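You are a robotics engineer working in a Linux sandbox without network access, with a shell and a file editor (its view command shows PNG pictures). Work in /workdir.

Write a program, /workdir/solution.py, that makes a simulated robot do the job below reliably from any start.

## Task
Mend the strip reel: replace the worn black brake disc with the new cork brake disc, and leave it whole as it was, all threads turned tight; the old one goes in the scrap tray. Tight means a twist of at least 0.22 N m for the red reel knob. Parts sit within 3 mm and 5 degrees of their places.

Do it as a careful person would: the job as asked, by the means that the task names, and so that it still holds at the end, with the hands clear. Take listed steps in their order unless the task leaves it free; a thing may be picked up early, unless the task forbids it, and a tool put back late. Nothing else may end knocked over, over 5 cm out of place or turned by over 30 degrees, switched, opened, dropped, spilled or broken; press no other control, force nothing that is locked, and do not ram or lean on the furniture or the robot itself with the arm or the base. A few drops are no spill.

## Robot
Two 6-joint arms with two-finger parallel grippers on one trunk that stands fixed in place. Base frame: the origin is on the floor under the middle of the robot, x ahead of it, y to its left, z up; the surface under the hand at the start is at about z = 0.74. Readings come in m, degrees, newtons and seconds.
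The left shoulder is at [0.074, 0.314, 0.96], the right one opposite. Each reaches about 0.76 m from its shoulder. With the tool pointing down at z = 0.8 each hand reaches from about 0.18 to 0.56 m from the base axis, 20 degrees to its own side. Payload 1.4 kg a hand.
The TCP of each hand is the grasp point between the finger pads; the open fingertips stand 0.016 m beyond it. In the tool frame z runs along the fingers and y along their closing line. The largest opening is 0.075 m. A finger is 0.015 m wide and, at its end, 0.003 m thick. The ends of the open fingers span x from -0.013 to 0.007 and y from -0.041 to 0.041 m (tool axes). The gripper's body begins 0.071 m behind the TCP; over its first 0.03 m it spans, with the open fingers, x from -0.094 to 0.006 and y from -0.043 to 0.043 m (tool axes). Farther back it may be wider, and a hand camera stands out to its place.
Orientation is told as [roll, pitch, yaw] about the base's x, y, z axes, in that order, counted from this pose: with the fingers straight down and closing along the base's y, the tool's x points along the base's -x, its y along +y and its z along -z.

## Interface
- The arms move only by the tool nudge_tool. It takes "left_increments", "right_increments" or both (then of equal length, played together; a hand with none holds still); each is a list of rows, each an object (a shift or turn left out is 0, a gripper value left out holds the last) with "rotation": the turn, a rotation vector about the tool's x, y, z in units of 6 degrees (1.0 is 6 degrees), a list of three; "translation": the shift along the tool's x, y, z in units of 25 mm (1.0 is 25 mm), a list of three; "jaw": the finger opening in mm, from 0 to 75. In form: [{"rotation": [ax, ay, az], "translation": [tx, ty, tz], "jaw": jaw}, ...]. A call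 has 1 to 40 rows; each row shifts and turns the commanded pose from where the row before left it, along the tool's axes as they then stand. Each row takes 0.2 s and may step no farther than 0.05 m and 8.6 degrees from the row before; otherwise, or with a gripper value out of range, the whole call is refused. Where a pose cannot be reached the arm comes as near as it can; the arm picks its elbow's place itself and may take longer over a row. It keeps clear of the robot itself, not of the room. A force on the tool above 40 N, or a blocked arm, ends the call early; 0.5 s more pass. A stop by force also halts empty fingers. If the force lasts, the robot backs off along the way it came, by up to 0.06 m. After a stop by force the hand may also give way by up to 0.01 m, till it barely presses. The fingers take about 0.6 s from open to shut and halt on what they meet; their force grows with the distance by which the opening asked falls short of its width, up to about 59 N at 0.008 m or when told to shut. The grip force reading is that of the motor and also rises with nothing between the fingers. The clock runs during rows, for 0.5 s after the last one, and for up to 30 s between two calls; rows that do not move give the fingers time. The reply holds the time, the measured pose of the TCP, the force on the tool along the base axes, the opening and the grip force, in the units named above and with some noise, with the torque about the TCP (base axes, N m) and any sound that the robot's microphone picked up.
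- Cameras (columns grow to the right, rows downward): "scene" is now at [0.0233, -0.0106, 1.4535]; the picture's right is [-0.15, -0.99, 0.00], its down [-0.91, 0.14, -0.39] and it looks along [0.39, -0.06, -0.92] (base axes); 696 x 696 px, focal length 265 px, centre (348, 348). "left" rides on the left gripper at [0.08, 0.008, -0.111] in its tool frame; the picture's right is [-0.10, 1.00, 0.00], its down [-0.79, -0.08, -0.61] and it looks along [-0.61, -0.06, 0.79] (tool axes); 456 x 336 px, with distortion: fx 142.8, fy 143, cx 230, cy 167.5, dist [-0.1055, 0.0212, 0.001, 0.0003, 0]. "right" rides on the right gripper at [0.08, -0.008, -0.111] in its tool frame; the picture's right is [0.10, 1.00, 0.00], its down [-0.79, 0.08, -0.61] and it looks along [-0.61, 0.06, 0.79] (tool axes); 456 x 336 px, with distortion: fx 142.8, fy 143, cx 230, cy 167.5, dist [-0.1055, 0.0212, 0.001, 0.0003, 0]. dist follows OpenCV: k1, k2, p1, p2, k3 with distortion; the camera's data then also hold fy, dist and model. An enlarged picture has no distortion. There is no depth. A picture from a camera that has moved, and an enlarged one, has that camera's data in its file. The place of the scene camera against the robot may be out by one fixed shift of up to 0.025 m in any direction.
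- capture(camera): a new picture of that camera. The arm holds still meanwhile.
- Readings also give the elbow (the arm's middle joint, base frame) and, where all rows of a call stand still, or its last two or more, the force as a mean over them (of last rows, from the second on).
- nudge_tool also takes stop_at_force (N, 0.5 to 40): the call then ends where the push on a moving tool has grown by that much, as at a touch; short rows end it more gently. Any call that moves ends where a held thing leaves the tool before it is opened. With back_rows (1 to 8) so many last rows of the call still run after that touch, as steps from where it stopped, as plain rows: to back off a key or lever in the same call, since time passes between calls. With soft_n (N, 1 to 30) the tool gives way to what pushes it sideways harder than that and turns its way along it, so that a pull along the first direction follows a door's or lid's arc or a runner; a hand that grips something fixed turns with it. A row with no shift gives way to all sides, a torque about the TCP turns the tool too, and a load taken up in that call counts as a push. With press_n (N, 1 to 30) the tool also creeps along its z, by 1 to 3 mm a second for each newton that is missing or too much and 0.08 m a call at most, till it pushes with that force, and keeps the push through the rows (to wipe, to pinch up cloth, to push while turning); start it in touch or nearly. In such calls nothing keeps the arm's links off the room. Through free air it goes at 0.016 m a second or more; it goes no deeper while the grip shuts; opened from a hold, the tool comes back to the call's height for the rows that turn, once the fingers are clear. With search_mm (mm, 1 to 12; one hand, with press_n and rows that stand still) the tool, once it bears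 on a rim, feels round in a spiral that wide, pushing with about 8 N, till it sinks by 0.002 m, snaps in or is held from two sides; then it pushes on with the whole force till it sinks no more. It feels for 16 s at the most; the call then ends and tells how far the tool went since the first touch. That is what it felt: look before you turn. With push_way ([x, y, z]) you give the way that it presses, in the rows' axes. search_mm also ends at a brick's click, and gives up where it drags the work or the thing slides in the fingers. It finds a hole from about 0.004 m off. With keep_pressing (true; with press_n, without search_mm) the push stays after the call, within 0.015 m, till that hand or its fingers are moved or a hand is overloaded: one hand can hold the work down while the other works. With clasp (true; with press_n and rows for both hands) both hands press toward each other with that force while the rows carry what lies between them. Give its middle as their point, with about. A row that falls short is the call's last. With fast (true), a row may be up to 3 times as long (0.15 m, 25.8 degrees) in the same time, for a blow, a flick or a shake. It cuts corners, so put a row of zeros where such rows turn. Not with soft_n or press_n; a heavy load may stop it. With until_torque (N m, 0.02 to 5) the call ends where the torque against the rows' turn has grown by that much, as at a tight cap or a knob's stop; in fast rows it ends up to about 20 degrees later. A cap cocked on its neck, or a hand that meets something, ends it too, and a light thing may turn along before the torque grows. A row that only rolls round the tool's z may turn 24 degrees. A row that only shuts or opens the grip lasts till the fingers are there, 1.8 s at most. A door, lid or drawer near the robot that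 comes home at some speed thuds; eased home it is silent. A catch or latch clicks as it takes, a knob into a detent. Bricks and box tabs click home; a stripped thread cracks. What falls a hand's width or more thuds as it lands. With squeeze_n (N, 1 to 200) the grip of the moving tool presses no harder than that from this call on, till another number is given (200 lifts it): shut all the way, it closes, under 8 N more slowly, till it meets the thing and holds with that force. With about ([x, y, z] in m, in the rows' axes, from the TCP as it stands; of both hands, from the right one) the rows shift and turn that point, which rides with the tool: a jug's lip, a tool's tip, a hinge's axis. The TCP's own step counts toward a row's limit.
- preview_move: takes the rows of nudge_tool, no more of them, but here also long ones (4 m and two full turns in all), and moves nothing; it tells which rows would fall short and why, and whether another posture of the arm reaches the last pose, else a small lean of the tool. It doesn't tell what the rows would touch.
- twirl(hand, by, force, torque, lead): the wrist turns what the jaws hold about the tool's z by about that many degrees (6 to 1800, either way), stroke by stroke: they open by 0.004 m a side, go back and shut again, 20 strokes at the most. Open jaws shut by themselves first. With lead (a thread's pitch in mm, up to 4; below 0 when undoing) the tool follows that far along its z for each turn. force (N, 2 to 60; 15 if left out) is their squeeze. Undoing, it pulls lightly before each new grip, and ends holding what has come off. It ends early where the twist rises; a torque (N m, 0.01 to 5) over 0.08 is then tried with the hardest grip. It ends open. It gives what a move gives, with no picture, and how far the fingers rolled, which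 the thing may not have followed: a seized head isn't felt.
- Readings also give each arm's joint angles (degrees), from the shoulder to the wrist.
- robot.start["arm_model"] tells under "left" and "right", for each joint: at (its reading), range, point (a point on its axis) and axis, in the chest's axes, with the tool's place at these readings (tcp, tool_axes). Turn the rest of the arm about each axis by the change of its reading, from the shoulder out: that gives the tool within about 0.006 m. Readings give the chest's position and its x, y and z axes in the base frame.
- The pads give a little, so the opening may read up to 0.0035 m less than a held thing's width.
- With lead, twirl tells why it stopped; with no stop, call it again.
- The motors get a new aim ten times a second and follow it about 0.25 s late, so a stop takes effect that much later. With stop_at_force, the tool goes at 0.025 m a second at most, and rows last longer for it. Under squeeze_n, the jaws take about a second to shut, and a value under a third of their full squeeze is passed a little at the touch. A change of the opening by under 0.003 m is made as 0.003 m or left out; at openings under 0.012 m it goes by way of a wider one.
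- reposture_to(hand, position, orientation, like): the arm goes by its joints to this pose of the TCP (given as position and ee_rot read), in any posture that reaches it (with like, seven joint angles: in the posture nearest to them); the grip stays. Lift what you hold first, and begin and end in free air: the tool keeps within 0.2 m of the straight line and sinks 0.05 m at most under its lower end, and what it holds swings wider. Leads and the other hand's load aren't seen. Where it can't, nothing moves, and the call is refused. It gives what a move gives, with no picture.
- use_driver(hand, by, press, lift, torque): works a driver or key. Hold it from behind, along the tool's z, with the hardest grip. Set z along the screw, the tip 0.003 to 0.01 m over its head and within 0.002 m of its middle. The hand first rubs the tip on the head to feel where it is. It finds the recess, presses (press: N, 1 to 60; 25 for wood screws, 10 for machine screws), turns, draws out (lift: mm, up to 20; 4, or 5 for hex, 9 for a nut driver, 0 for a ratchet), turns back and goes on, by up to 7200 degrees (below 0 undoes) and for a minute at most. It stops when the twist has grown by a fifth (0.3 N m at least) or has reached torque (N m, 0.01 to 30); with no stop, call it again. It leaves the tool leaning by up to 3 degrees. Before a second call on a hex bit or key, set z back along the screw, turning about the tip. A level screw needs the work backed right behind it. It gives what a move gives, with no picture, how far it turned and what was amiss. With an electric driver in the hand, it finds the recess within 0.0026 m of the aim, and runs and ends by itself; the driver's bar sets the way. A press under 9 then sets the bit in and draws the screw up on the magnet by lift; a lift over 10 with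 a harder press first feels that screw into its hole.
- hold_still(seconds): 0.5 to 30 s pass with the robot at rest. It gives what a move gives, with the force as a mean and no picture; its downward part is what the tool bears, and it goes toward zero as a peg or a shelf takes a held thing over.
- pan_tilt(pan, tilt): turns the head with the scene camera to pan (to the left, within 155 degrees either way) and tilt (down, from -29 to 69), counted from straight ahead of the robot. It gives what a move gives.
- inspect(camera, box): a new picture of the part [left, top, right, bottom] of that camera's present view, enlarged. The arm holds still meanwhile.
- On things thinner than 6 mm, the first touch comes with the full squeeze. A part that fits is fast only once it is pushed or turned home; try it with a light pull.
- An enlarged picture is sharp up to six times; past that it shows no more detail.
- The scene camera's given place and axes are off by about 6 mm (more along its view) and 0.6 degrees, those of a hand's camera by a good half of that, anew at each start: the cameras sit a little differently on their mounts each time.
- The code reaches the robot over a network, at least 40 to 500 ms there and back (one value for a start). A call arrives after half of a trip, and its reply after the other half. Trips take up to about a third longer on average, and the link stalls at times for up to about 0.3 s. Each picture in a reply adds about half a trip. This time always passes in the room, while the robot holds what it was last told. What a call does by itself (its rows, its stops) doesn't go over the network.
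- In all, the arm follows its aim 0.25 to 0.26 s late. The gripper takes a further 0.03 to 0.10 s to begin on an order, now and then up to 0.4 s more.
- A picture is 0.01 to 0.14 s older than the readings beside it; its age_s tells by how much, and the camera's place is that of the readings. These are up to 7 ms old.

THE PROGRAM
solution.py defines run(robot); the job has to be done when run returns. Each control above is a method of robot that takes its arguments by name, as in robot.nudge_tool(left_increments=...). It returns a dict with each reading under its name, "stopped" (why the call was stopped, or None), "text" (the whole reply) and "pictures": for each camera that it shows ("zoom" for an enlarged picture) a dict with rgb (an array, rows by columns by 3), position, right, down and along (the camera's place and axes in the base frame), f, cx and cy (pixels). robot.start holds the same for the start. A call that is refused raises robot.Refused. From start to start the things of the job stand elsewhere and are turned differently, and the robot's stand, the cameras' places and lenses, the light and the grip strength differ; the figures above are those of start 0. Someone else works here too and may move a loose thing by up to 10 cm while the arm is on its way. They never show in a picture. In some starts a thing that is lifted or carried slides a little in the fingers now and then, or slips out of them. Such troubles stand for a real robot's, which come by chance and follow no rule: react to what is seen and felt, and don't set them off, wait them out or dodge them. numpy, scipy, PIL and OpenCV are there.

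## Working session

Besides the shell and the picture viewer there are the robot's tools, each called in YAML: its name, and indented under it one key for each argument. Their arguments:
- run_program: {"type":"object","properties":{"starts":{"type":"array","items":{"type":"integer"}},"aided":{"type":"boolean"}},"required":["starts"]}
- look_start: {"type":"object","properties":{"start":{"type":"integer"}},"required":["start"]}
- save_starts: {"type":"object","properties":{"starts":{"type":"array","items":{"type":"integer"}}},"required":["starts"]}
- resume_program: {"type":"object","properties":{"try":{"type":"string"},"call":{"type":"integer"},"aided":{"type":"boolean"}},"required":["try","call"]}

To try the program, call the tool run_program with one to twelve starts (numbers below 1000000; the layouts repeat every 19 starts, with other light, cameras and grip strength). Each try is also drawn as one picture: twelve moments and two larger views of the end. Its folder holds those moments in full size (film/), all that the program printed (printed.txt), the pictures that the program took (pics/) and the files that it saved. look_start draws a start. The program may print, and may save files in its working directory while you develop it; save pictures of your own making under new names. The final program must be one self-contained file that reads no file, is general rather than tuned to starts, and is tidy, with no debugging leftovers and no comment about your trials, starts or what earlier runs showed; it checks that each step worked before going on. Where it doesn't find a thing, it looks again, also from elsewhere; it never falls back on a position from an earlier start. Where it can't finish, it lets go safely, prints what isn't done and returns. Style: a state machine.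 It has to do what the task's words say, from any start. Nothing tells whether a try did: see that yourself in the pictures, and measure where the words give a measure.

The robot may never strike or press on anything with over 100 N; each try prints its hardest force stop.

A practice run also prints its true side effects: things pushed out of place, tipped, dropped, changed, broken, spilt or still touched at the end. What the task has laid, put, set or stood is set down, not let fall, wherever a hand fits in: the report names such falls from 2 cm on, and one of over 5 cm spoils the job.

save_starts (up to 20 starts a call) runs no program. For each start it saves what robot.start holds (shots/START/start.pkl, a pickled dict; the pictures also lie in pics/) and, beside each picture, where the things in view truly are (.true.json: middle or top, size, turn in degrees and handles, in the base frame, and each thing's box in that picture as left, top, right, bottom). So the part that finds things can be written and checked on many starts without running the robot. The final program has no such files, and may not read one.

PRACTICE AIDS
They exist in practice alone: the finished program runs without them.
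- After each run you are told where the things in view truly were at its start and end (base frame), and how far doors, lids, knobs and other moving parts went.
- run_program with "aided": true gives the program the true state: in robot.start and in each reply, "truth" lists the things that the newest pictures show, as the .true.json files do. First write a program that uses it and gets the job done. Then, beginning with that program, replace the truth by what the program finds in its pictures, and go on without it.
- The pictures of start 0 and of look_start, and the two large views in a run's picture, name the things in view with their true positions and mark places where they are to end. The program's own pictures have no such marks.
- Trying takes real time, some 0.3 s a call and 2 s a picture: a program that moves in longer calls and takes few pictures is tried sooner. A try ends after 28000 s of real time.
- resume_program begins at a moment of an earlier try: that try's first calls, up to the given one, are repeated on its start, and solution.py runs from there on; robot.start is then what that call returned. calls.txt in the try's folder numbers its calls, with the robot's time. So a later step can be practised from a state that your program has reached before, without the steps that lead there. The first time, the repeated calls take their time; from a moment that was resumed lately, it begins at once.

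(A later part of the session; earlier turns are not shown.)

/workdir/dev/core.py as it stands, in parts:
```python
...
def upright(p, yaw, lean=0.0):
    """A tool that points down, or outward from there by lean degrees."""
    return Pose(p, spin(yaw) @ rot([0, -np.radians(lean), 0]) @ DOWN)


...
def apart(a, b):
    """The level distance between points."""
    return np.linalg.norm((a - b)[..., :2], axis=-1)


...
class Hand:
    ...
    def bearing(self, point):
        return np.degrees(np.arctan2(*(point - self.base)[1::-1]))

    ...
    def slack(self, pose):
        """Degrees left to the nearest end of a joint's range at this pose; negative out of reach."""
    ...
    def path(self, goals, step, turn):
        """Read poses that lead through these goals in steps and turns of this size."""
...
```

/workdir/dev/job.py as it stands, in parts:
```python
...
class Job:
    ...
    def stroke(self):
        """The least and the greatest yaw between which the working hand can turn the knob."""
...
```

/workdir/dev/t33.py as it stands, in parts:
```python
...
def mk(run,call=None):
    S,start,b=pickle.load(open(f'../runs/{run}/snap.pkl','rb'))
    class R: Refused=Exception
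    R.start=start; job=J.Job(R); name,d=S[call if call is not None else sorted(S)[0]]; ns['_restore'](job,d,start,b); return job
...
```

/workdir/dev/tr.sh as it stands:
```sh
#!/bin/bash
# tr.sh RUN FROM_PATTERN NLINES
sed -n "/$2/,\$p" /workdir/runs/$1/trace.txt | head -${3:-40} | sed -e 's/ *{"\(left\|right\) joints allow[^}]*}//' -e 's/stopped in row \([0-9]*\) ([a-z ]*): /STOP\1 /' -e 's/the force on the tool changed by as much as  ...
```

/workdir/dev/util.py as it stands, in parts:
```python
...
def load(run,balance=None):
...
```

run_program:
  starts: [127,128,129,130,131,132,133,134,135,136,137,138]

```text
start 127: the program ran to its end; ended at 889 s after 443 calls; force stops 0; side effects: none; picture: runs/055_start127/film.png
truly, at the start (base frame, m): new cork brake disc middle [0.269, -0.107, 0.745], turned 46.0 degrees; brass coil reel middle [0.427, 0.08, 0.799], turned -90.0 degrees; black star keeper middle [0.427, 0.08, 0.806], turned -90.0 degrees; yellow brake spring middle [0.427, 0.08, 0.828], turned -90.0 degrees; red reel knob middle [0.427, 0.08, 0.848], turned -90.0 degrees; scrap tray top [0.463, -0.127, 0.744], turned -146.0 degrees; scrap tray middle [0.463, -0.127, 0.752], turned -146.0 degrees
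truly, at the end (base frame, m): new cork brake disc middle [0.428, 0.08, 0.781], turned 73.0 degrees; brass coil reel middle [0.427, 0.08, 0.799], turned -100.0 degrees; black star keeper middle [0.428, 0.08, 0.806], turned -90.0 degrees; yellow brake spring middle [0.428, 0.08, 0.828], turned -99.0 degrees; red reel knob middle [0.427, 0.08, 0.848], turned 80.0 degrees; worn black brake disc middle [0.45, -0.132, 0.749], turned -135.0 degrees; scrap tray top [0.463, -0.127, 0.744], turned -146.0 degrees; white plug middle [0.251, -0.592, 0.747], turned 0.0 degrees; yellow plug middle [0.335, -0.592, 0.747], turned 0.0 degrees
Done: the cork disc is in, the knob is tight and the worn disc lies in the tray.
calls 443 t 888 cpu 32

start 128: the program ran to its end; ended at 1535 s after 848 calls; force stops 0; side effects: none; picture: runs/055_start128/film.png
truly, at the start (base frame, m): new cork brake disc middle [0.318, -0.2, 0.745], turned -41.0 degrees; brass coil reel middle [0.477, 0.08, 0.799], turned -90.0 degrees; black star keeper middle [0.477, 0.08, 0.806], turned -90.0 degrees; yellow brake spring middle [0.477, 0.08, 0.828], turned -90.0 degrees; red reel knob middle [0.477, 0.08, 0.848], turned -90.0 degrees; scrap tray top [0.448, -0.202, 0.744], turned -110.0 degrees; scrap tray middle [0.448, -0.202, 0.752], turned -110.0 degrees
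truly, at the end (base frame, m): new cork brake disc middle [0.478, 0.08, 0.781], turned -73.0 degrees; brass coil reel middle [0.478, 0.08, 0.799], turned -4.0 degrees; black star keeper middle [0.478, 0.08, 0.806], turned -91.0 degrees; yellow brake spring middle [0.477, 0.08, 0.828], turned -80.0 degrees; red reel knob middle [0.477, 0.08, 0.848], turned -59.0 degrees; worn black brake disc middle [0.446, -0.193, 0.749], turned -59.0 degrees; scrap tray top [0.448, -0.202, 0.744], turned -110.0 degrees; white plug middle [0.301, -0.592, 0.747], turned 0.0 degrees; yellow plug middle [0.385, -0.592, 0.747], turned 0.0 degrees; scrap tray middle [0.448, -0.202, 0.752], turned -110.0 degrees
pick_up: the brass coil reel lies a little way off
Done: the cork disc is in, the knob is tight and the worn disc lies in the tray.
calls 848 t 1535 cpu 33

start 129: the program ran to its end; ended at 913 s after 420 calls; force stops 0; side effects: none; picture: runs/055_start129/film.png
truly, at the start (base frame, m): new cork brake disc middle [0.447, 0.088, 0.745], turned -144.0 degrees; brass coil reel middle [0.477, 0.23, 0.799], turned -90.0 degrees; black star keeper middle [0.477, 0.23, 0.806], turned -90.0 degrees; yellow brake spring middle [0.477, 0.23, 0.828], turned -90.0 degrees; red reel knob middle [0.477, 0.23, 0.848], turned -90.0 degrees; scrap tray top [0.382, -0.145, 0.744], turned -96.0 degrees; yellow plug middle [0.385, -0.442, 0.747], turned 1.0 degrees; scrap tray middle [0.382, -0.145, 0.752], turned -96.0 degrees; white plug middle [0.301, -0.442, 0.747], turned 1.0 degrees
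truly, at the end (base frame, m): new cork brake disc middle [0.477, 0.231, 0.781], turned -84.0 degrees; brass coil reel middle [0.477, 0.23, 0.799], turned -90.0 degrees; black star keeper middle [0.478, 0.229, 0.806], turned -90.0 degrees; yellow brake spring middle [0.478, 0.23, 0.828], turned -89.0 degrees; red reel knob middle [0.477, 0.23, 0.848], turned -44.0 degrees; worn black brake disc middle [0.383, -0.146, 0.749], turned -171.0 degrees; scrap tray top [0.382, -0.145, 0.744], turned -96.0 degrees; white plug middle [0.301, -0.442, 0.747], turned 1.0 degrees; yellow plug middle [0.385, -0.442, 0.747], turned 1.0 degrees
pick_up: the worn black brake disc lies a little way off
Done: the cork disc is in, the knob is tight and the worn disc lies in the tray.
calls 420 t 912 cpu 35

start 130: the program ran to its end; ended at 751 s after 246 calls; force stops 0; side effects: none; picture: runs/055_start130/film.png
truly, at the start (base frame, m): new cork brake disc middle [0.319, 0.135, 0.745], turned -147.0 degrees; brass coil reel middle [0.477, 0.18, 0.799], turned -90.0 degrees; black star keeper middle [0.477, 0.18, 0.806], turned -90.0 degrees; red reel knob middle [0.477, 0.18, 0.848], turned -90.0 degrees; scrap tray top [0.498, -0.01, 0.744], turned 33.0 degrees; scrap tray middle [0.498, -0.01, 0.752], turned 33.0 degrees
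truly, at the end (base frame, m): new cork brake disc middle [0.319, 0.135, 0.745], turned -147.0 degrees; brass coil reel middle [0.477, 0.18, 0.799], turned -90.0 degrees; black star keeper middle [0.477, 0.18, 0.806], turned -90.0 degrees; yellow brake spring middle [0.477, 0.18, 0.828], turned -90.0 degrees; red reel knob middle [0.343, 0.017, 0.759], turned -127.0 degrees; scrap tray top [0.498, -0.01, 0.744], turned 33.0 degrees; white plug middle [0.301, -0.492, 0.747], turned 0.0 degrees; yellow plug middle [0.385, -0.492, 0.747], turned 0.0 degrees
park: the left hand was stopped on its way: stopped in row 14 (left hand): the held thing left the tool; the commanded pose is now the measured one
pick_up: the red reel knob does not lie as it seemed to
pick_up: the red reel knob does not lie as it seemed to
pick_up: the red reel knob does not lie as it seemed to
stand_up: the red reel knob does not lie as it seemed to
pick_up: the red reel knob does not lie as it seemed to
stand_up: the red reel knob does not lie as it seemed to
stand_up: the red reel knob does not lie as it seemed to
pick_up: the red reel knob does not lie as it seemed to
stand_up: the red reel knob lies a little way off
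stand_up: the red reel knob lies a little way off
stand_up: the red reel knob lies a little way off
stand_up: the red reel knob lies a little way off
stand_up: the red reel knob lies a little way off
stand_up: the red reel knob lies a little way off
stand_up: the red reel knob lies a little way off
stand_up: the red reel knob lies a little way off
stand_up: the red reel knob lies a little way off
stand_up: the red reel knob lies a little way off
stand_up: the red reel knob lies a little way off
stand_up: the red reel knob lies a little way off
stand_up: the red reel knob lies a little way off
stand_up: the red reel knob lies a little way off
stand_up: the red reel knob lies a little way off
stand_up: the red reel knob lies a little way off
stand_up: the red reel knob lies a little way off
Not done: the new cork brake disc is not on the spindle; the red reel knob is not on the spindle; the worn black brake disc is not in the tray; the knob is not turned tight.
calls 246 t 751 cpu 123

start 131: the program ran to its end; ended at 1085 s after 428 calls; force stops 0; side effects: none; picture: runs/055_start131/film.png
truly, at the start (base frame, m): new cork brake disc middle [0.198, -0.147, 0.745], turned 6.0 degrees; brass coil reel middle [0.377, 0.08, 0.799], turned -90.0 degrees; black star keeper middle [0.377, 0.08, 0.806], turned -90.0 degrees; red reel knob middle [0.377, 0.08, 0.848], turned -90.0 degrees; scrap tray top [0.408, -0.077, 0.744], turned 124.0 degrees; scrap tray middle [0.408, -0.077, 0.752], turned 124.0 degrees; strip reel leaflet middle [0.651, 0.106, 0.873], turned -106.0 degrees
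truly, at the end (base frame, m): new cork brake disc middle [0.378, 0.08, 0.781], turned 129.0 degrees; brass coil reel middle [0.378, 0.08, 0.799], turned -91.0 degrees; black star keeper middle [0.377, 0.081, 0.806], turned -90.0 degrees; yellow brake spring middle [0.377, 0.08, 0.828], turned -91.0 degrees; red reel knob middle [0.377, 0.08, 0.848], turned 101.0 degrees; worn black brake disc middle [0.409, -0.076, 0.749], turned 157.0 degrees; scrap tray top [0.408, -0.077, 0.744], turned 124.0 degrees; white plug middle [0.201, -0.592, 0.747], turned 0.0 degrees; yellow plug middle [0.285, -0.592, 0.747], turned 0.0 degrees
Done: the cork disc is in, the knob is tight and the worn disc lies in the tray.
calls 428 t 1085 cpu 29

start 132: the program ran to its end; ended at 858 s after 413 calls; force stops 0; side effects: none; picture: runs/055_start132/film.png
truly, at the start (base frame, m): new cork brake disc middle [0.378, -0.027, 0.745], turned 42.0 degrees; brass coil reel middle [0.427, 0.23, 0.799], turned -90.0 degrees; black star keeper middle [0.427, 0.23, 0.806], turned -90.0 degrees; yellow brake spring middle [0.427, 0.23, 0.828], turned -90.0 degrees; red reel knob middle [0.427, 0.23, 0.848], turned -90.0 degrees; scrap tray top [0.341, 0.108, 0.744], turned 163.0 degrees; scrap tray middle [0.341, 0.108, 0.752], turned 163.0 degrees
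truly, at the end (base frame, m): new cork brake disc middle [0.428, 0.229, 0.781], turned 148.0 degrees; brass coil reel middle [0.428, 0.23, 0.799], turned -88.0 degrees; black star keeper middle [0.428, 0.23, 0.806], turned -92.0 degrees; yellow brake spring middle [0.427, 0.23, 0.828], turned -91.0 degrees; red reel knob middle [0.427, 0.23, 0.848], turned -94.0 degrees; worn black brake disc middle [0.34, 0.108, 0.749], turned -112.0 degrees; scrap tray top [0.341, 0.108, 0.744], turned 163.0 degrees; white plug middle [0.251, -0.442, 0.747], turned 0.0 degrees; yellow plug middle [0.335, -0.442, 0.747], turned 0.0 degrees
Done: the cork disc is in, the knob is tight and the worn disc lies in the tray.
calls 413 t 858 cpu 26

start 133: the program ran to its end; ended at 922 s after 435 calls; force stops 0; side effects: none; picture: runs/055_start133/film.png
truly, at the start (base frame, m): new cork brake disc middle [0.405, 0.059, 0.745], turned -156.0 degrees; brass coil reel middle [0.477, 0.18, 0.799], turned -90.0 degrees; black star keeper middle [0.477, 0.18, 0.806], turned -90.0 degrees; yellow brake spring middle [0.477, 0.18, 0.828], turned -90.0 degrees; red reel knob middle [0.477, 0.18, 0.848], turned -90.0 degrees; scrap tray top [0.375, -0.121, 0.744], turned -171.0 degrees; scrap tray middle [0.375, -0.121, 0.752], turned -171.0 degrees; strip reel leaflet middle [0.675, 0.248, 0.873], turned -89.0 degrees
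truly, at the end (base frame, m): new cork brake disc middle [0.477, 0.18, 0.781], turned -137.0 degrees; brass coil reel middle [0.477, 0.18, 0.799], turned -83.0 degrees; black star keeper middle [0.478, 0.18, 0.806], turned -90.0 degrees; yellow brake spring middle [0.478, 0.179, 0.828], turned -84.0 degrees; red reel knob middle [0.477, 0.18, 0.848], turned 94.0 degrees; worn black brake disc middle [0.382, -0.127, 0.749], turned -139.0 degrees; scrap tray top [0.375, -0.121, 0.744], turned -171.0 degrees; white plug middle [0.301, -0.492, 0.747], turned 0.0 degrees; yellow plug middle [0.385, -0.492, 0.747], turned 0.0 degrees
pick_up: the worn black brake disc lies a little way off
Done: the cork disc is in, the knob is tight and the worn disc lies in the tray.
calls 435 t 922 cpu 37

start 134: the program ran to its end; ended at 878 s after 432 calls; force stops 0; side effects: none; picture: runs/055_start134/film.png
truly, at the start (base frame, m): new cork brake disc middle [0.473, -0.183, 0.745], turned -26.0 degrees; brass coil reel middle [0.427, 0.13, 0.799], turned -90.0 degrees; black star keeper middle [0.427, 0.13, 0.806], turned -90.0 degrees; yellow brake spring middle [0.427, 0.13, 0.828], turned -90.0 degrees; red reel knob middle [0.427, 0.13, 0.848], turned -90.0 degrees; scrap tray top [0.311, -0.014, 0.744], turned 46.0 degrees; scrap tray middle [0.311, -0.014, 0.752], turned 46.0 degrees
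truly, at the end (base frame, m): new cork brake disc middle [0.428, 0.13, 0.781], turned 56.0 degrees; brass coil reel middle [0.427, 0.13, 0.799], turned -92.0 degrees; black star keeper middle [0.427, 0.131, 0.806], turned -91.0 degrees; yellow brake spring middle [0.427, 0.131, 0.828], turned -93.0 degrees; red reel knob middle [0.427, 0.13, 0.848], turned 86.0 degrees; worn black brake disc middle [0.308, -0.013, 0.749], turned -122.0 degrees; scrap tray top [0.311, -0.014, 0.744], turned 46.0 degrees; white plug middle [0.251, -0.542, 0.747], turned 0.0 degrees; yellow plug middle [0.335, -0.542, 0.747], turned 0.0 degrees
Done: the cork disc is in, the knob is tight and the worn disc lies in the tray.
calls 432 t 878 cpu 26

start 135: the program ran to its end; ended at 928 s after 420 calls; force stops 0; side effects: none; picture: runs/055_start135/film.png
truly, at the start (base frame, m): new cork brake disc middle [0.251, -0.21, 0.745], turned 169.0 degrees; brass coil reel middle [0.377, 0.18, 0.799], turned -90.0 degrees; black star keeper middle [0.377, 0.18, 0.806], turned -90.0 degrees; red reel knob middle [0.377, 0.18, 0.848], turned -90.0 degrees; scrap tray top [0.313, 0.005, 0.744], turned -14.0 degrees; yellow plug middle [0.285, -0.492, 0.747], turned 1.0 degrees; scrap tray middle [0.313, 0.005, 0.752], turned -14.0 degrees; strip reel leaflet middle [0.624, 0.152, 0.873], turned -77.0 degrees
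truly, at the end (base frame, m): new cork brake disc middle [0.378, 0.18, 0.781], turned -3.0 degrees; brass coil reel middle [0.378, 0.18, 0.799], turned -88.0 degrees; black star keeper middle [0.378, 0.18, 0.806], turned -90.0 degrees; yellow brake spring middle [0.377, 0.18, 0.828], turned -88.0 degrees; red reel knob middle [0.377, 0.18, 0.848], turned 90.0 degrees; worn black brake disc middle [0.307, 0.011, 0.749], turned -119.0 degrees; scrap tray top [0.313, 0.005, 0.744], turned -14.0 degrees; white plug middle [0.201, -0.492, 0.747], turned 1.0 degrees; yellow plug middle [0.285, -0.492, 0.747], turned 1.0 degrees
Done: the cork disc is in, the knob is tight and the worn disc lies in the tray.
calls 420 t 928 cpu 26

start 136: the program ran to its end; ended at 958 s after 471 calls; force stops 0; side effects: none; picture: runs/055_start136/film.png
truly, at the start (base frame, m): new cork brake disc middle [0.279, -0.042, 0.745], turned -158.0 degrees; brass coil reel middle [0.377, 0.08, 0.799], turned -90.0 degrees; black star keeper middle [0.377, 0.08, 0.806], turned -90.0 degrees; yellow brake spring middle [0.377, 0.08, 0.828], turned -90.0 degrees; red reel knob middle [0.377, 0.08, 0.848], turned -90.0 degrees; scrap tray top [0.3, -0.283, 0.744], turned -42.0 degrees; scrap tray middle [0.3, -0.283, 0.752], turned -42.0 degrees; strip reel leaflet middle [0.628, 0.046, 0.873], turned -81.0 degrees
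truly, at the end (base frame, m): new cork brake disc middle [0.377, 0.079, 0.781], turned -136.0 degrees; brass coil reel middle [0.378, 0.08, 0.799], turned -88.0 degrees; black star keeper middle [0.377, 0.081, 0.806], turned -90.0 degrees; yellow brake spring middle [0.378, 0.08, 0.828], turned -92.0 degrees; red reel knob middle [0.377, 0.08, 0.848], turned 95.0 degrees; worn black brake disc middle [0.288, -0.282, 0.749], turned 171.0 degrees; scrap tray top [0.3, -0.283, 0.744], turned -42.0 degrees; white plug middle [0.201, -0.592, 0.747], turned 0.0 degrees; yellow plug middle [0.285, -0.592, 0.747], turned 0.0 degrees; scrap tray middle [0.3, -0.283, 0.752], turned -42.0 degrees
park: the left hand was stopped on its way: stopped in row 7 (left hand): the held thing left the tool; the commanded pose is now the measured one
pick_up: the left hand was stopped on its way: stopped in row 11 (left hand): the held thing left the tool; the commanded pose is now the measured one
pick_up: the left hand was stopped on its way: stopped in row 16 (left hand): the held thing left the tool; the commanded pose is now the measured one
Done: the cork disc is in, the knob is tight and the worn disc lies in the tray.
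calls 471 t 958 cpu 35

start 137: the program ran to its end; ended at 965 s after 443 calls; force stops 0; side effects: none; picture: runs/055_start137/film.png
truly, at the start (base frame, m): new cork brake disc middle [0.363, -0.282, 0.745], turned 38.0 degrees; brass coil reel middle [0.427, 0.08, 0.799], turned -90.0 degrees; black star keeper middle [0.427, 0.08, 0.806], turned -90.0 degrees; yellow brake spring middle [0.427, 0.08, 0.828], turned -90.0 degrees; red reel knob middle [0.427, 0.08, 0.848], turned -90.0 degrees; scrap tray top [0.375, -0.067, 0.744], turned 83.0 degrees; scrap tray middle [0.375, -0.067, 0.752], turned 83.0 degrees
truly, at the end (base frame, m): new cork brake disc middle [0.426, 0.08, 0.781], turned 111.0 degrees; brass coil reel middle [0.427, 0.08, 0.799], turned -99.0 degrees; black star keeper middle [0.428, 0.08, 0.806], turned -90.0 degrees; yellow brake spring middle [0.427, 0.08, 0.828], turned -90.0 degrees; red reel knob middle [0.427, 0.08, 0.848], turned 95.0 degrees; worn black brake disc middle [0.372, -0.067, 0.749], turned -18.0 degrees; scrap tray top [0.375, -0.067, 0.744], turned 83.0 degrees; white plug middle [0.251, -0.592, 0.747], turned 0.0 degrees; yellow plug middle [0.335, -0.592, 0.747], turned 0.0 degrees
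pick_up: the new cork brake disc lies a little way off
Done: the cork disc is in, the knob is tight and the worn disc lies in the tray.
calls 443 t 965 cpu 26

start 138: the program ran to its end; ended at 830 s after 415 calls; force stops 0; side effects: none; picture: runs/055_start138/film.png
truly, at the start (base frame, m): new cork brake disc middle [0.252, -0.082, 0.745], turned -161.0 degrees; brass coil reel middle [0.429, -0.104, 0.799], turned -135.0 degrees; black star keeper middle [0.429, -0.104, 0.806], turned -135.0 degrees; yellow brake spring middle [0.429, -0.104, 0.828], turned -135.0 degrees; red reel knob middle [0.429, -0.104, 0.848], turned -135.0 degrees; scrap tray top [0.302, -0.276, 0.744], turned -48.0 degrees; scrap tray middle [0.302, -0.276, 0.752], turned -48.0 degrees; strip reel leaflet middle [0.653, -0.322, 0.873], turned -132.0 degrees
truly, at the end (base frame, m): new cork brake disc middle [0.429, -0.104, 0.781], turned 167.0 degrees; brass coil reel middle [0.428, -0.104, 0.799], turned -128.0 degrees; black star keeper middle [0.429, -0.104, 0.806], turned 44.0 degrees; yellow brake spring middle [0.429, -0.103, 0.828], turned -129.0 degrees; red reel knob middle [0.429, -0.104, 0.848], turned 15.0 degrees; worn black brake disc middle [0.301, -0.268, 0.749], turned -153.0 degrees; scrap tray top [0.302, -0.276, 0.744], turned -48.0 degrees; scrap tray middle [0.302, -0.276, 0.752], turned -48.0 degrees; yellow plug middle [-0.111, -0.514, 0.747], turned -44.0 degrees
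pick_up: the red reel knob lies a little way off
Done: the cork disc is in, the knob is tight and the worn disc lies in the tray.
calls 415 t 830 cpu 26
```

```bash
cd /workdir/dev; ./tr.sh 055_start130 '== park' 95 175
```

```text
== park knob call 124 t280
 #125 t284 l n16 p [389.2 80. 888.2] yaw -26.2 F [3.0, -0.3, 0.9] Tz -0.01 w 7.9 0.1 STOP14 the held thing left the tool; the commanded pose is now the measured one {'heard': 
!! the left hand was stopped on its way: STOP14 the held thing left the tool; the commanded pose is now the measured one
== recover knob call 125 t284
 #126 t286 l n2 p [389.1 79.4 889. ] yaw -26.3 F [-1.2, 0.0, -0.5] Tz 0.0 w 74.9 0.0 
== seek knob call 126 t286
 #127 t288 l n4 p [389.7 80.4 905.4] yaw -33.6 F [3.0, -0.7, 1.3] Tz 0.03 w 74.9 0.1 
 fit v12 knob [399.5 76.3 735.1] d [ 0.9 3.2 -4.9] tilt [-0. -0.] yaw 66 TURNED 90 
== pick_up knob call 129 t288
 #130 t295 l n15 p [399. 76.9 887.2] yaw -113.1 F [1.4, 0.0, -1.2] Tz 0.01 w 56.4 0.1 
 fit v13 knob [392.1 72.6 723.5] d [ -7.5 -3.7 -16.5] tilt [0. 0.] yaw 64 TURNED 90 
 #132 t302 l n17 sf10 p [395.2 77.3 809. ] yaw -113.6 F [-0.5, -0.5, 0.5] Tz -0.02 w 56.4 0.1 
 fit v14 knob [392.8 73.4 730.9] d [-1.9 -3.4 -9.1] tilt [0. 0.] yaw 64 TURNED 90 
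 #134 t305 l n2 p [394.3 76.5 797.4] yaw -113.7 F [-0.7, -0.8, 0.8] Tz 0.05 w 56.4 0.1 
 #135 t307 l n7 sf6 p [394.1 76.3 768.1] yaw -113.2 F [0.1, -1.0, 0.9] Tz -0.03 w 56.4 0.0 
 fit v15 knob [398.9 80.9 752.2] d [ 4.4 4.5 12.2] tilt [-0. -0.] yaw 64 
!! the red reel knob does not lie as it seemed to
== recover knob call 136 t307
== pick_up knob call 136 t307
 #137 t314 l n14 p [399.4 80.3 887.7] yaw -73.1 F [-0.5, -0.5, 0.5] Tz -0.04 w 56.4 0.1 
 fit v16 knob [398.4 77.6 736.3] d [-0.5 -3.4 -3.7] tilt [0. 0.] yaw 65 TURNED 90 
!! the red reel knob does not lie as it seemed to
== recover knob call 138 t314
== pick_up knob call 138 t314
 #139 t321 l n24 p [397.3 78.9 887.6] yaw 64.4 F [0.2, -0.7, -0.1] Tz -0.03 w 56.4 0.0 
 fit v17 knob [397.7 78.1 744.4] d [-0.5 -0.5 4.4] tilt [-0. -0.] yaw -114 TURNED 90 
!! the red reel knob does not lie as it seemed to
== recover knob call 140 t321
== stand_up knob call 140 t321
 #141 t326 l n7 p [395.2 71.3 889.5] yaw 65.7 F [-1.0, 0.7, -0.1] Tz -0.01 w 56.4 0.1 
 fit v18 knob [394.5 80.1 749.1] d [-3.9 0.9 9.1] tilt [0. 0.] yaw -114 
!! the red reel knob does not lie as it seemed to
== recover knob call 142 t326
== pick_up knob call 142 t326
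 #143 t332 l n27 p [394.4 80.7 886.3] yaw -92.7 F [2.2, -1.9, 1.0] Tz 0.02 w 56.4 0.0 
 fit v19 knob [395.8 73.5 726.4] d [ 1.3 -6.6 -13.6] tilt [0. 0.] yaw 65 TURNED 90 
!! the red reel knob does not lie as it seemed to
== recover knob call 144 t332
== pick_up knob call 144 t332
 #145 t341 l n30 p [220.9 500.3 979.4] yaw 29.8 F [0.2, -0.1, -1.7] Tz -0.03 w 56.4 0.1 
 #146 t346 r n23 p [ 316.8 -157.7 909.7] yaw 29.0 F [0.3, -0.3, -0.1] Tz 0.02 w 74.9 0.1 
 #147 t348 r n4 p [ 316.3 -158. 841.8] yaw 28.8 F [0.0, -0.2, 0.4] Tz 0.04 w 74.9 0.1 
 tips right True [-3. 0.8 5.7]
 #149 t352 r n21 p [396.2 79.3 887.4] yaw 154.8 F [-0.8, -1.2, -0.2] Tz 0.01 w 55.0 0.1 
 fit v21 knob [404.9 87.3 751.5] d [ 8.6 9.9 11.5] tilt [0. 0.] yaw 63 TURNED 90 
 #151 t362 r n18 sf10 p [403.6 87.9 807. ] yaw 154.8 F [0.3, 0.0, 1.0] Tz 0.02 w 55.0 0.0 
 fit v22 knob [402.4 87. 748.5] d [-2.5 -0.4 8.5] tilt [-0. -0.] yaw 61 TURNED 90 
 #153 t368 r n2 p [401.8 86.1 796.5] yaw 154.8 F [1.5, 0.8, -0.4] Tz 0.0 w 55.0 0.1 
 #154 t370 r n2 p [403.9 87.9 799.4] yaw 154.4 F [1.4, 2.3, 0.1] Tz -0.01 w 55.0 0.0 
 #155 t371 r n2 p [401. 85.5 796.1] yaw 154.5 F [1.5, 2.2, -0.9] Tz -0.01 w 55.0 0.1 
 #156 t373 r n8 sf6 p [401.1 86.4 769.2] yaw 154.4 F [0.2, 0.0, 0.8] Tz 0.01 w 55.0 0.1 
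 #157 t374 r n2 p [403.3 87.5 767.4] yaw 154.3 F [-1.5, -1.7, -0.4] Tz 0.01 w 55.0 0.0 
 #158 t375 r n2 p [402.3 87.3 767.8] yaw 154.7 F [0.2, 0.3, -1.0] Tz -0.04 w 55.0 0.0 
 fit v23 knob [400.1 87.7 748.8] d [-2.3 0.8 8.8] tilt [0. 0.] yaw 60 TURNED 90 
 #160 t382 r n2 p [399.8 86.3 766.5] yaw 154.7 F [0.0, 0.4, -0.7] Tz 0.02 w 55.0 0.0 
 #161 t383 r n2 p [400.2 88.2 769.2] yaw 154.8 F [1.2, 1.4, 0.5] Tz -0.01 w 55.0 0.1 
 #162 t384 r n2 p [399.3 87.4 767.8] yaw 154.4 F [0.7, 0.2, -1.3] Tz -0.02 w 55.0 0.2 
 #163 t386 r n2 {'squeeze_n': 30} p [399.9 88.6 769.7] yaw 154.4 F [2.7, 3.0, 1.5] Tz -0.01 w 19.7 29.5 
 #164 t390 r n16 p [401.9 89.9 888.5] yaw 154.6 F [-1.8, -0.6, -1.5] Tz 0.04 w 19.7 29.7 
== park knob call 164 t390
 #165 t395 r n19 p [334.8 24.4 888.9] yaw 49.3 F [1.2, 1.6, -0.6] Tz 0.0 w 19.7 29.6 
 #166 t396 r n5 p [335. 25. 806.5] yaw 49.1 F [-0.1, -0.3, 0.2] Tz -0.02 w 19.7 29.5 
 #167 t398 r n2 p [336.9 26. 799.6] yaw 49.0 F [-0.8, 0.4, -1.3] Tz 0.01 w 19.7 29.3 
 #168 t401 r n20 sf4 p [337.4 25.8 765.5] yaw 49.1 F [-0.5, -0.5, -0.7] Tz -0.02 w 19.7 29.4 STOP14 force
 #169 t402 r n2 p [337.4 26. 765.2] yaw 49.1 F [-1.1, -0.5, 0.7] Tz -0.01 w 55.7 0.0 
 #170 t404 r n6 p [337.8 25.9 809.5] yaw 49.2 F [1.6, 2.4, -1.1] Tz -0.05 w 55.7 0.0 
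 fit v24 knob [343.9 25.3 745. ] d [ 7.4 -0.4 5. ] tilt [ 0. -0.] yaw -43 TURNED 90 
== stand_up knob call 171 t404
 #172 t414 r n19 p [351.4 19.7 888.2] yaw 137.3 F [1.6, 0.6, 1.0] Tz -0.01 w 55.7 0.1 
 fit v25 knob [343.5 18.9 740.3] d [-0.5 -6.4 0.3] tilt [ 0. -0.] yaw 138 TURNED 90 
!! the red reel knob does not lie as it seemed to
== recover knob call 173 t414
== stand_up knob call 173 t414
 #174 t425 r n35 p [ 220.4 -501.7 978. ] yaw -29.6 F [-0.5, 0.4, -0.8] Tz 0.02 w 55.7 0.0 
 #175 t431 l n27 p [336.5 25.1 888.7] yaw -41.5 F [0.0, -1.0, 0.6] Tz -0.01 w 56.4 0.0 
 fit v26 knob [342.1 14.9 750.6] d [-1.3 -4. 10.6] tilt [0. 0.] yaw 138 
!! the red reel knob does not lie as it seemed to
== recover knob call 176 t431
== pick_up knob call 176 t431
 #177 t434 l n7 p [342.8 14.2 888.6] yaw -45.1 F [-0.4, 1.3, -0.9] Tz -0.01 w 56.4 0.2 
 fit v27 knob [338.6 15.6 745.9] d [-3.5 0.8 5.9] tilt [ 0. -0.] yaw 141 TURNED 90 
!! the red reel knob does not lie as it seemed to
== recover knob call 178 t434
== stand_up knob call 178 t434
 #179 t442 l n33 p [220.2 500.3 979.2] yaw 30.1 F [0.6, 0.6, -0.4] Tz 0.03 w 56.4 0.2 
 #180 t449 r n28 p [334.1 20.3 888. ] yaw -39.5 F [-1.4, -1.7, -1.4] Tz 0.04 w 55.7 0.1 
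 fit v28 knob [348.2 30.9 750.8] d [ 8.6 16.6 10.8] tilt [ 0. -0.] yaw 138 TURNED 90 
!! the red reel knob lies a little way off
== recover knob call 181 t449
== stand_up knob call 181 t449
 #182 t460 r n35 p [ 218.5 -499.7 980.3] yaw -30.4 F [0.1, -0.4, 0.9] Tz 0.01 w 55.7 0.1 
 #183 t466 l n26 p [343. 36.3 891.3] yaw -41.6 F [0.8, 0.5, 0.2] Tz 0.0 w 56.4 0.0 
 fit v29 knob NONE TURNED 90 
 fit v30 knob [339.7 16.3 744.2] d [-9.1 11.5 4.2] tilt [ 0. -0.] yaw 142 TURNED 90 
 fit v31 knob [339.2 16.7 745. ] d [-0.6 0.4 5. ] tilt [ 0. -0.] yaw 143 TURNED 90 
```

```bash
cd /workdir/dev; grep '^==\|^!!' ../runs/055_start128/trace.txt | cut -c1-60 | tr '\n' ';'; echo; ./tr.sh 055_start128 '== unscrew' 24 150; cat vw.py
```

```text
== survey  call 0 t0;== line_up  call 5 t9;== unscrew knob call 20 t34;== park knob call 353 t581;== take_off spring call 361 t594;== park spring call 371 t611;== take_off keeper call 379 t625;== park keeper call 389 t644;== take_off reel call 397 t661;== park reel call 408 t683;== take_off disc call 416 t697;== park disc call 429 t719;== pick_up disc call 437 t733;== scrap disc call 453 t774;== pick_up disc call 465 t792;== park disc call 477 t815;== pick_up disc call 485 t828;== put_on disc call 503 t866;== pick_up reel call 515 t887;!! the brass coil reel lies a little way off;== recover reel call 521 t897;== pick_up reel call 521 t897;== put_on reel call 538 t926;== pick_up keeper call 549 t942;== put_on keeper call 559 t966;== pick_up spring call 571 t987;== put_on spring call 584 t1012;== pick_up knob call 596 t1029;== start_thread knob call 609 t1054;== screw_down knob call 620 t1070;== tighten knob call 827 t1500;== check  call 844 t1525;
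== unscrew knob call 20 t34
 #21 t38 l n9 p [483.8 87.8 889.7] yaw -107.2 F [-0.5, 0.5, 0.0] Tz -0.03 w 55.0 0.1 
 spindle v8 [ 0.6 1.2 46.7]
 fit v9 knob [483.8 89.4 838.9] d [1.1 2. 0.9] tilt [-0. 0.] yaw 0 
 #24 t40 l n3 p [482.9 87.9 887.5] yaw -106.6 F [-0.4, 0.2, 0.1] Tz -0.02 w 55.0 0.1 
 #25 t41 l n2 p [482. 88.1 877.2] yaw -106.7 F [-2.3, 1.5, -0.9] Tz -0.03 w 55.0 0.2 
 #26 t42 l n2 p [484.2 86.6 880.2] yaw -106.7 F [-1.3, 0.4, -0.2] Tz -0.01 w 55.0 0.0 
 #27 t43 l n2 p [482.2 87.1 877.5] yaw -106.8 F [-1.9, 1.3, -1.3] Tz -0.02 w 55.0 0.1 
 #28 t45 l n6 sf6 p [481.7 86.9 856.7] yaw -106.8 F [-0.6, 0.5, 0.4] Tz -0.03 w 55.0 0.0 
 #29 t46 l n2 p [482.3 87.7 854.4] yaw -106.5 F [-0.4, -0.6, -0.7] Tz 0.0 w 55.0 0.1 
 #30 t48 l n2 p [483. 87.2 856. ] yaw -106.5 F [-0.3, -0.3, 0.8] Tz 0.02 w 55.0 0.0 
 #31 t49 l n2 p [483.1 87.2 856.1] yaw -106.5 F [0.7, -0.3, 0.5] Tz 0.02 w 55.0 0.1 
 #32 t51 l n8 p [482.1 87.5 857.6] yaw -142.0 F [2.6, -2.6, -0.4] Tz 0.03 w 55.0 0.0 
 #33 t52 l n2 p [483.3 87.1 856.9] yaw -141.9 F [-1.0, 0.3, 1.0] Tz 0.01 w 55.0 0.1 
 #34 t54 l n2 {'squeeze_n': 25} p [482.8 87.5 855.9] yaw -141.7 F [-2.3, 1.1, -0.5] Tz -0.03 w 37.0 22.6 
 #35 t57 l n10 p [483.2 88.2 856.3] yaw -92.1 F [0.2, 1.0, -0.8] Tz -0.01 w 37.0 22.7 
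 #36 t58 l n2 p [483.6 88.2 857.3] yaw -92.0 F [-2.8, 1.7, -6.8] Tz -0.04 w 37.0 22.3 
 #37 t59 l n1 p [483.5 88.6 856.5] yaw -92.0 F [3.1, -4.0, 2.5] Tz -0.04 w 37.0 22.8 
 #38 t61 l n2 p [483.2 88.4 856.5] yaw -92.1 F [0.0, 1.2, 0.7] Tz 0.03 w 55.2 0.0 
 #39 t63 l n8 p [483.3 86.2 854.9] yaw -141.2 F [1.3, 0.0, -0.4] Tz -0.01 w 55.2 0.0 
 #40 t64 l n2 p [483. 87.5 857.1] yaw -141.6 F [1.3, 0.0, 0.6] Tz 0.0 w 55.2 0.1 
 #41 t66 l n2 {'squeeze_n': 25} p [482.6 87.5 857.1] yaw -141.6 F [-3.5, 0.7, -0.3] Tz -0.03 w 36.8 23.2 
 #42 t69 l n10 p [482.8 87.6 858.1] yaw -92.4 F [-0.5, 1.2, 0.3] Tz -0.04 w 36.8 23.3 
 #43 t70 l n2 p [483. 87.2 859.3] yaw -92.1 F [3.8, -1.2, -1.8] Tz -0.05 w 36.8 23.2 
# vw.py RUN:i,j,k ... : montage of views with their fits
from util import *
import job as J, sys
class R:
    start=pickle.load(open('/workdir/shots/0/start.pkl','rb')); Refused=Exception
JOB=J.Job(R); PARTS={p.name:p for p in JOB.parts}
if __name__=='__main__':
    ims=[]
    for a in sys.argv[1:]:
        run,idx=a.split(':'); log,V=load(run)
        for i in idx.split(','):
            v=V[int(i)]; items=[(PARTS[n].shapes[0],J.Pose(*p)) for n,p,g in v.fits if p is not None]
            im=draw(v,items,1,'%s v%s'%(run,i)); k=420/max(im.shape[:2]); im=cv2.resize(im,None,fx=k,fy=k,interpolation=cv2.INTER_AREA if k<1 else cv2.INTER_CUBIC)
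            ims.append(np.pad(im,((0,0),(0,420-im.shape[1]),(0,0))))
    tile(ims,min(4,len(ims)),'../v/a.png')
```

```bash
cd /workdir/dev; python3 vw.py 055_start130:12,13,14,15,16,17,18,19,21,23,24,26; ./tr.sh 055_start130 'fit v31' 40 150 | grep -v '^==\|^!!' | head -24; cat vis.py | sed -n 1,357p | grep -n "^def \|^class \|    def "
```

```text
 fit v31 knob [339.2 16.7 745. ] d [-0.6 0.4 5. ] tilt [ 0. -0.] yaw 143 TURNED 90 
 #187 t478 l n32 p [221.2 499.4 978.9] yaw 29.8 F [0.2, 1.0, 0.1] Tz 0.05 w 56.4 0.1 
 #188 t485 r n28 p [333.2 19.8 890. ] yaw -37.1 F [0.8, 1.8, 1.1] Tz 0.01 w 55.7 0.0 
 fit v32 knob [348.8 31.8 751.3] d [ 8.2 17. 11.3] tilt [ 0. -0.] yaw 138 TURNED 90 
 #190 t497 r n35 p [ 220. -500.2 980.1] yaw -30.3 F [0.2, 0.3, -0.2] Tz -0.02 w 55.7 0.0 
 #191 t502 l n26 p [342.8 38.6 888.3] yaw -42.4 F [-0.6, 0.5, -0.3] Tz -0.01 w 56.4 0.2 
 fit v33 knob NONE TURNED 90 
 fit v34 knob [340.5 16.5 743.7] d [-9. 10.8 3.7] tilt [ 0. -0.] yaw 142 TURNED 90 
 fit v35 knob [339.8 17.1 744.8] d [-0.6 0.6 4.8] tilt [ 0. -0.] yaw 142 TURNED 90 
 #195 t516 l n32 p [218.7 499. 978.3] yaw 30.1 F [-0.5, 0.5, -0.4] Tz -0.01 w 56.4 0.1 
 #196 t522 r n28 p [330.9 21.7 889.9] yaw -37.4 F [-0.1, 0.4, -0.5] Tz -0.02 w 55.7 0.2 
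 fit v36 knob [348.5 31.7 751.1] d [ 7.3 16.5 11.1] tilt [ 0. -0.] yaw 139 TURNED 90 
 #198 t533 r n35 p [ 220.4 -500.8 980.1] yaw -30.4 F [0.1, 0.3, 0.1] Tz 0.06 w 55.7 0.0 
 #199 t539 l n26 p [342. 37.4 891.1] yaw -41.2 F [0.2, 0.1, 1.3] Tz 0.03 w 56.4 0.1 
 fit v37 knob NONE TURNED 90 
 fit v38 knob [340.4 16.5 743.6] d [-8.7 10.9 3.6] tilt [ 0. -0.] yaw 142 TURNED 90 
 fit v39 knob [339.7 17.2 744.8] d [-0.7 0.7 4.8] tilt [ 0. -0.] yaw 143 TURNED 90 
 #203 t552 l n32 p [220.1 499.2 978. ] yaw 30.3 F [-0.1, 0.2, -0.5] Tz 0.01 w 56.4 0.1 
 #204 t558 r n28 p [330.6 22.7 889.8] yaw -36.7 F [-0.8, -2.2, -0.8] Tz -0.01 w 55.7 0.0 
 fit v40 knob [347.3 32.1 751.1] d [ 6.1 16.8 11.1] tilt [ 0. -0.] yaw 138 TURNED 90 
 #206 t570 r n35 p [ 220.1 -501.3 980. ] yaw -30.5 F [0.3, -1.4, -0.1] Tz 0.0 w 55.7 0.1 
 #207 t576 l n26 p [339.3 37.4 890.1] yaw -41.9 F [0.4, 0.8, 0.0] Tz 0.02 w 56.4 0.0 
33:def unit(v):
37:def rot(vector):
42:def spin(degrees):
47:def swing(a, b):
54:def angle(a, b):
58:def ring(centre, radius, count=16):
64:class Pose:
67:    def __init__(self, p, R=None):
71:    def __matmul__(self, other):
74:    def inv(self):
77:    def apply(self, points):
80:    def shifted(self, by):
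84:    def axis(self):
90:def camera_of(picture):
95:class View:
98:    def __init__(self, picture, gains=1.0):
106:    def project(self, points):
110:    def scale(self, point):
114:    def shows(self, uv, margin=3):
121:    def map(self, name):
135:    def cover(self, points):
140:    def from_above(self, centre, span, z, cell):
149:def white_balance(rgb):
158:def painted(rgb, paint):
168:def sample(image, uv):
178:class Shape:
181:    def __init__(self, rough=0.0):
184:    def rim(self, colour, r, z, half=0, hole=False):
186:        def points(eye):
193:    def end(self, colour, r, z):
195:        def points(eye):
202:    def laid(self, r):
206:        def points(eye, make):
212:    def wall(self, colour, r, z0, z1):
214:        def points(eye):
223:    def bar(self, colour, a, b, out, thickness=0.0):
229:        def points(eye):
234:    def solid(self, r, z0, z1):
239:    def drum(self, colour, r, z0, z1):
243:    def hides(self, points, eye):
253:    def outline(self, view, pose, whole=False):
266:def find_edges(view, shape, uv, normal, edge, reach):
288:def nudged(pose, x):
293:def refine(view, shape, pose, loose=(30, 30, 30, 5, 5, 0), prior=None, reaches=(3, 2, 1.2, 0.8, 0.6)):
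313:        def misses(y):
326:def search(view, shape, pose, span, depth, turns=(0,)):
```

View /workdir/v/a.png

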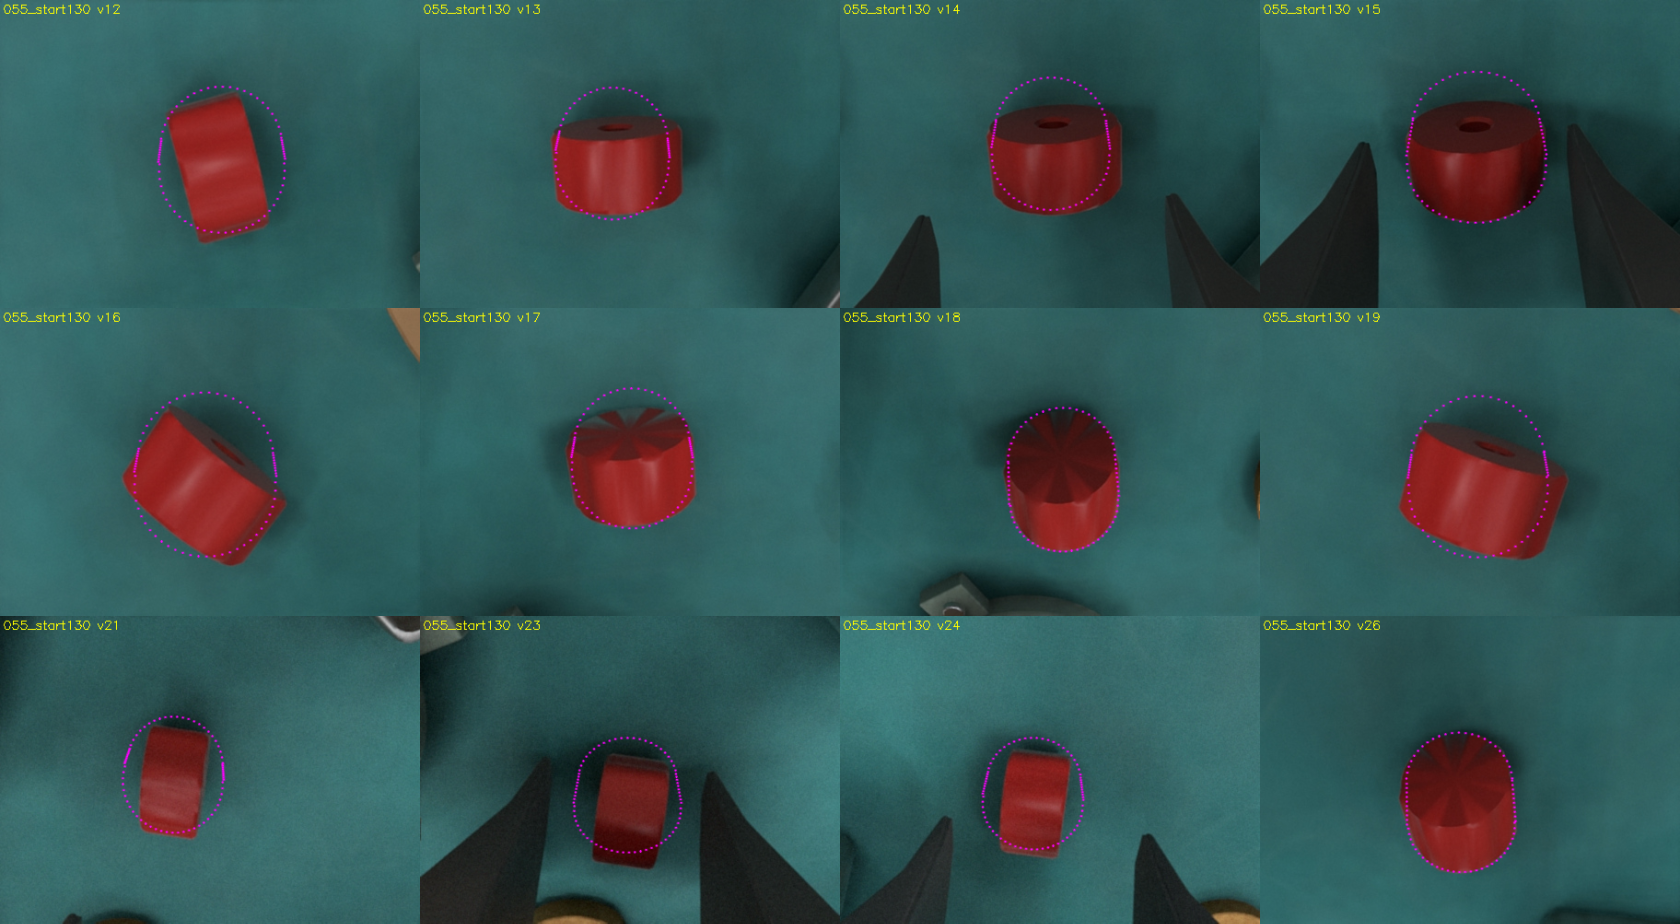

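```bash
cd /workdir/dev; cat t33.py | head -30; cat > t44.py <<'E'
import glob,pickle,numpy as np,os
import job as J
from t33 import mk
rows=[]
for d in sorted(glob.glob('../runs/0[45][0-9]_start*')):
    run=os.path.basename(d)
    if run[:3] not in('041','043','044','045','046','055'): continue
    try: S,start,bench=pickle.load(open(d+'/snap.pkl','rb'))
    except Exception as e: continue
    out=[]
    for want in('unscrew','put_on','screw_down'):
        c=[k for k,(n,_) in S.items() if n==want]
        if not c: continue
        j=mk(run,c[0]); j=j[0] if isinstance(j,tuple) else j
        h=j.worker; b=h.bearing(j.spindle)
        sl=[max(h.slack(J.upright([*j.spindle[:2],z],b+y)) for y in range(-110,111,10)) for z in (0.872,J.CRUISE)]
        lo,hi=j.stroke(); out.append((hi-lo,*sl))
    rows.append((min(o[0] for o in out),run,int(run.split('start')[1])%19,J.apart(j.spindle,h.base),min(o[1] for o in out),min(o[2] for o in out)))
for r in sorted(rows)[:14]: print('%.0f %s layout %d dist %.3f slack %.1f %.1f'%r)
print(len(rows)); print(j.worker.limits, j.worker.links, j.worker.crank, j.worker.wrist)
E
python3 t44.py
```

```text
from util import *
import job as J, importlib.util, types
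src=open('rec.py').read(); ns=dict(J.__dict__)
exec(src[src.index('def _restore'):src.index('def _wrap')],ns)
def mk(run,call=None):
    S,start,b=pickle.load(open(f'../runs/{run}/snap.pkl','rb'))
    class R: Refused=Exception
    R.start=start; job=J.Job(R); name,d=S[call if call is not None else sorted(S)[0]]; ns['_restore'](job,d,start,b); return job
if __name__=='__main__':
  for run in sorted(glob.glob('../runs/024_start*')+glob.glob('../runs/015_start*')):
    run=run.split('/')[-1]; job=mk(run); out=[]
    def f(t): return 'None' if t is None else '%4.0f/%2.0f c%.0f'%(J.heading(t.R),J.angle(t.axis,-J.UP),1e3*job.bench.headroom(np.concatenate([t.apply(x) for x in J.hand_points(75)])).min())
    h,g=job.next_user(job.worn); out.append('tray '+h.side[0]+f(job.stance(h,job.tray.pose.p,g)))
    t=job.taker(job.cork); out.append('cork '+t[0].side[0]+f(t[1]))
    for p in job.stack[1:]: p.place='hand'
    out.append('spindle '+f(job.spindle_stance(job.worn.grip(0),job.worn.seat))); out.append(str(np.round(job.stroke())))
    print(run,int(run.split('start')[1])%19,*out,sep='  ')
50 045_start109 layout 14 dist 0.478 slack 13.8 11.2
55 043_start90 layout 14 dist 0.470 slack 14.2 11.0
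55 055_start128 layout 14 dist 0.473 slack 13.3 11.4
180 041_start77 layout 1 dist 0.403 slack 27.5 25.1
180 041_start78 layout 2 dist 0.339 slack 36.3 33.3
180 041_start79 layout 3 dist 0.388 slack 29.5 26.6
180 041_start80 layout 4 dist 0.428 slack 21.6 18.3
180 041_start81 layout 5 dist 0.420 slack 30.8 27.6
180 041_start82 layout 6 dist 0.404 slack 30.6 27.3
180 041_start83 layout 7 dist 0.368 slack 30.9 27.6
180 041_start84 layout 8 dist 0.335 slack 30.0 26.6
180 041_start85 layout 9 dist 0.357 slack 28.4 25.1
180 041_start86 layout 10 dist 0.437 slack 23.1 19.9
180 043_start4 layout 4 dist 0.433 slack 21.8 18.6
64
[[-148.  173.]
 [ -88.  118.]
 [   0.    0.]
 [   2.  175.]
 [ -88.   88.]
 [   2.  178.]
 [-118.  118.]] [np.float64(0.02004445060359599), np.float64(0.26401918490897586), np.float64(0.2522131836363833)] [-0.04  0.   -0.  ] [0.07 0.17]
```

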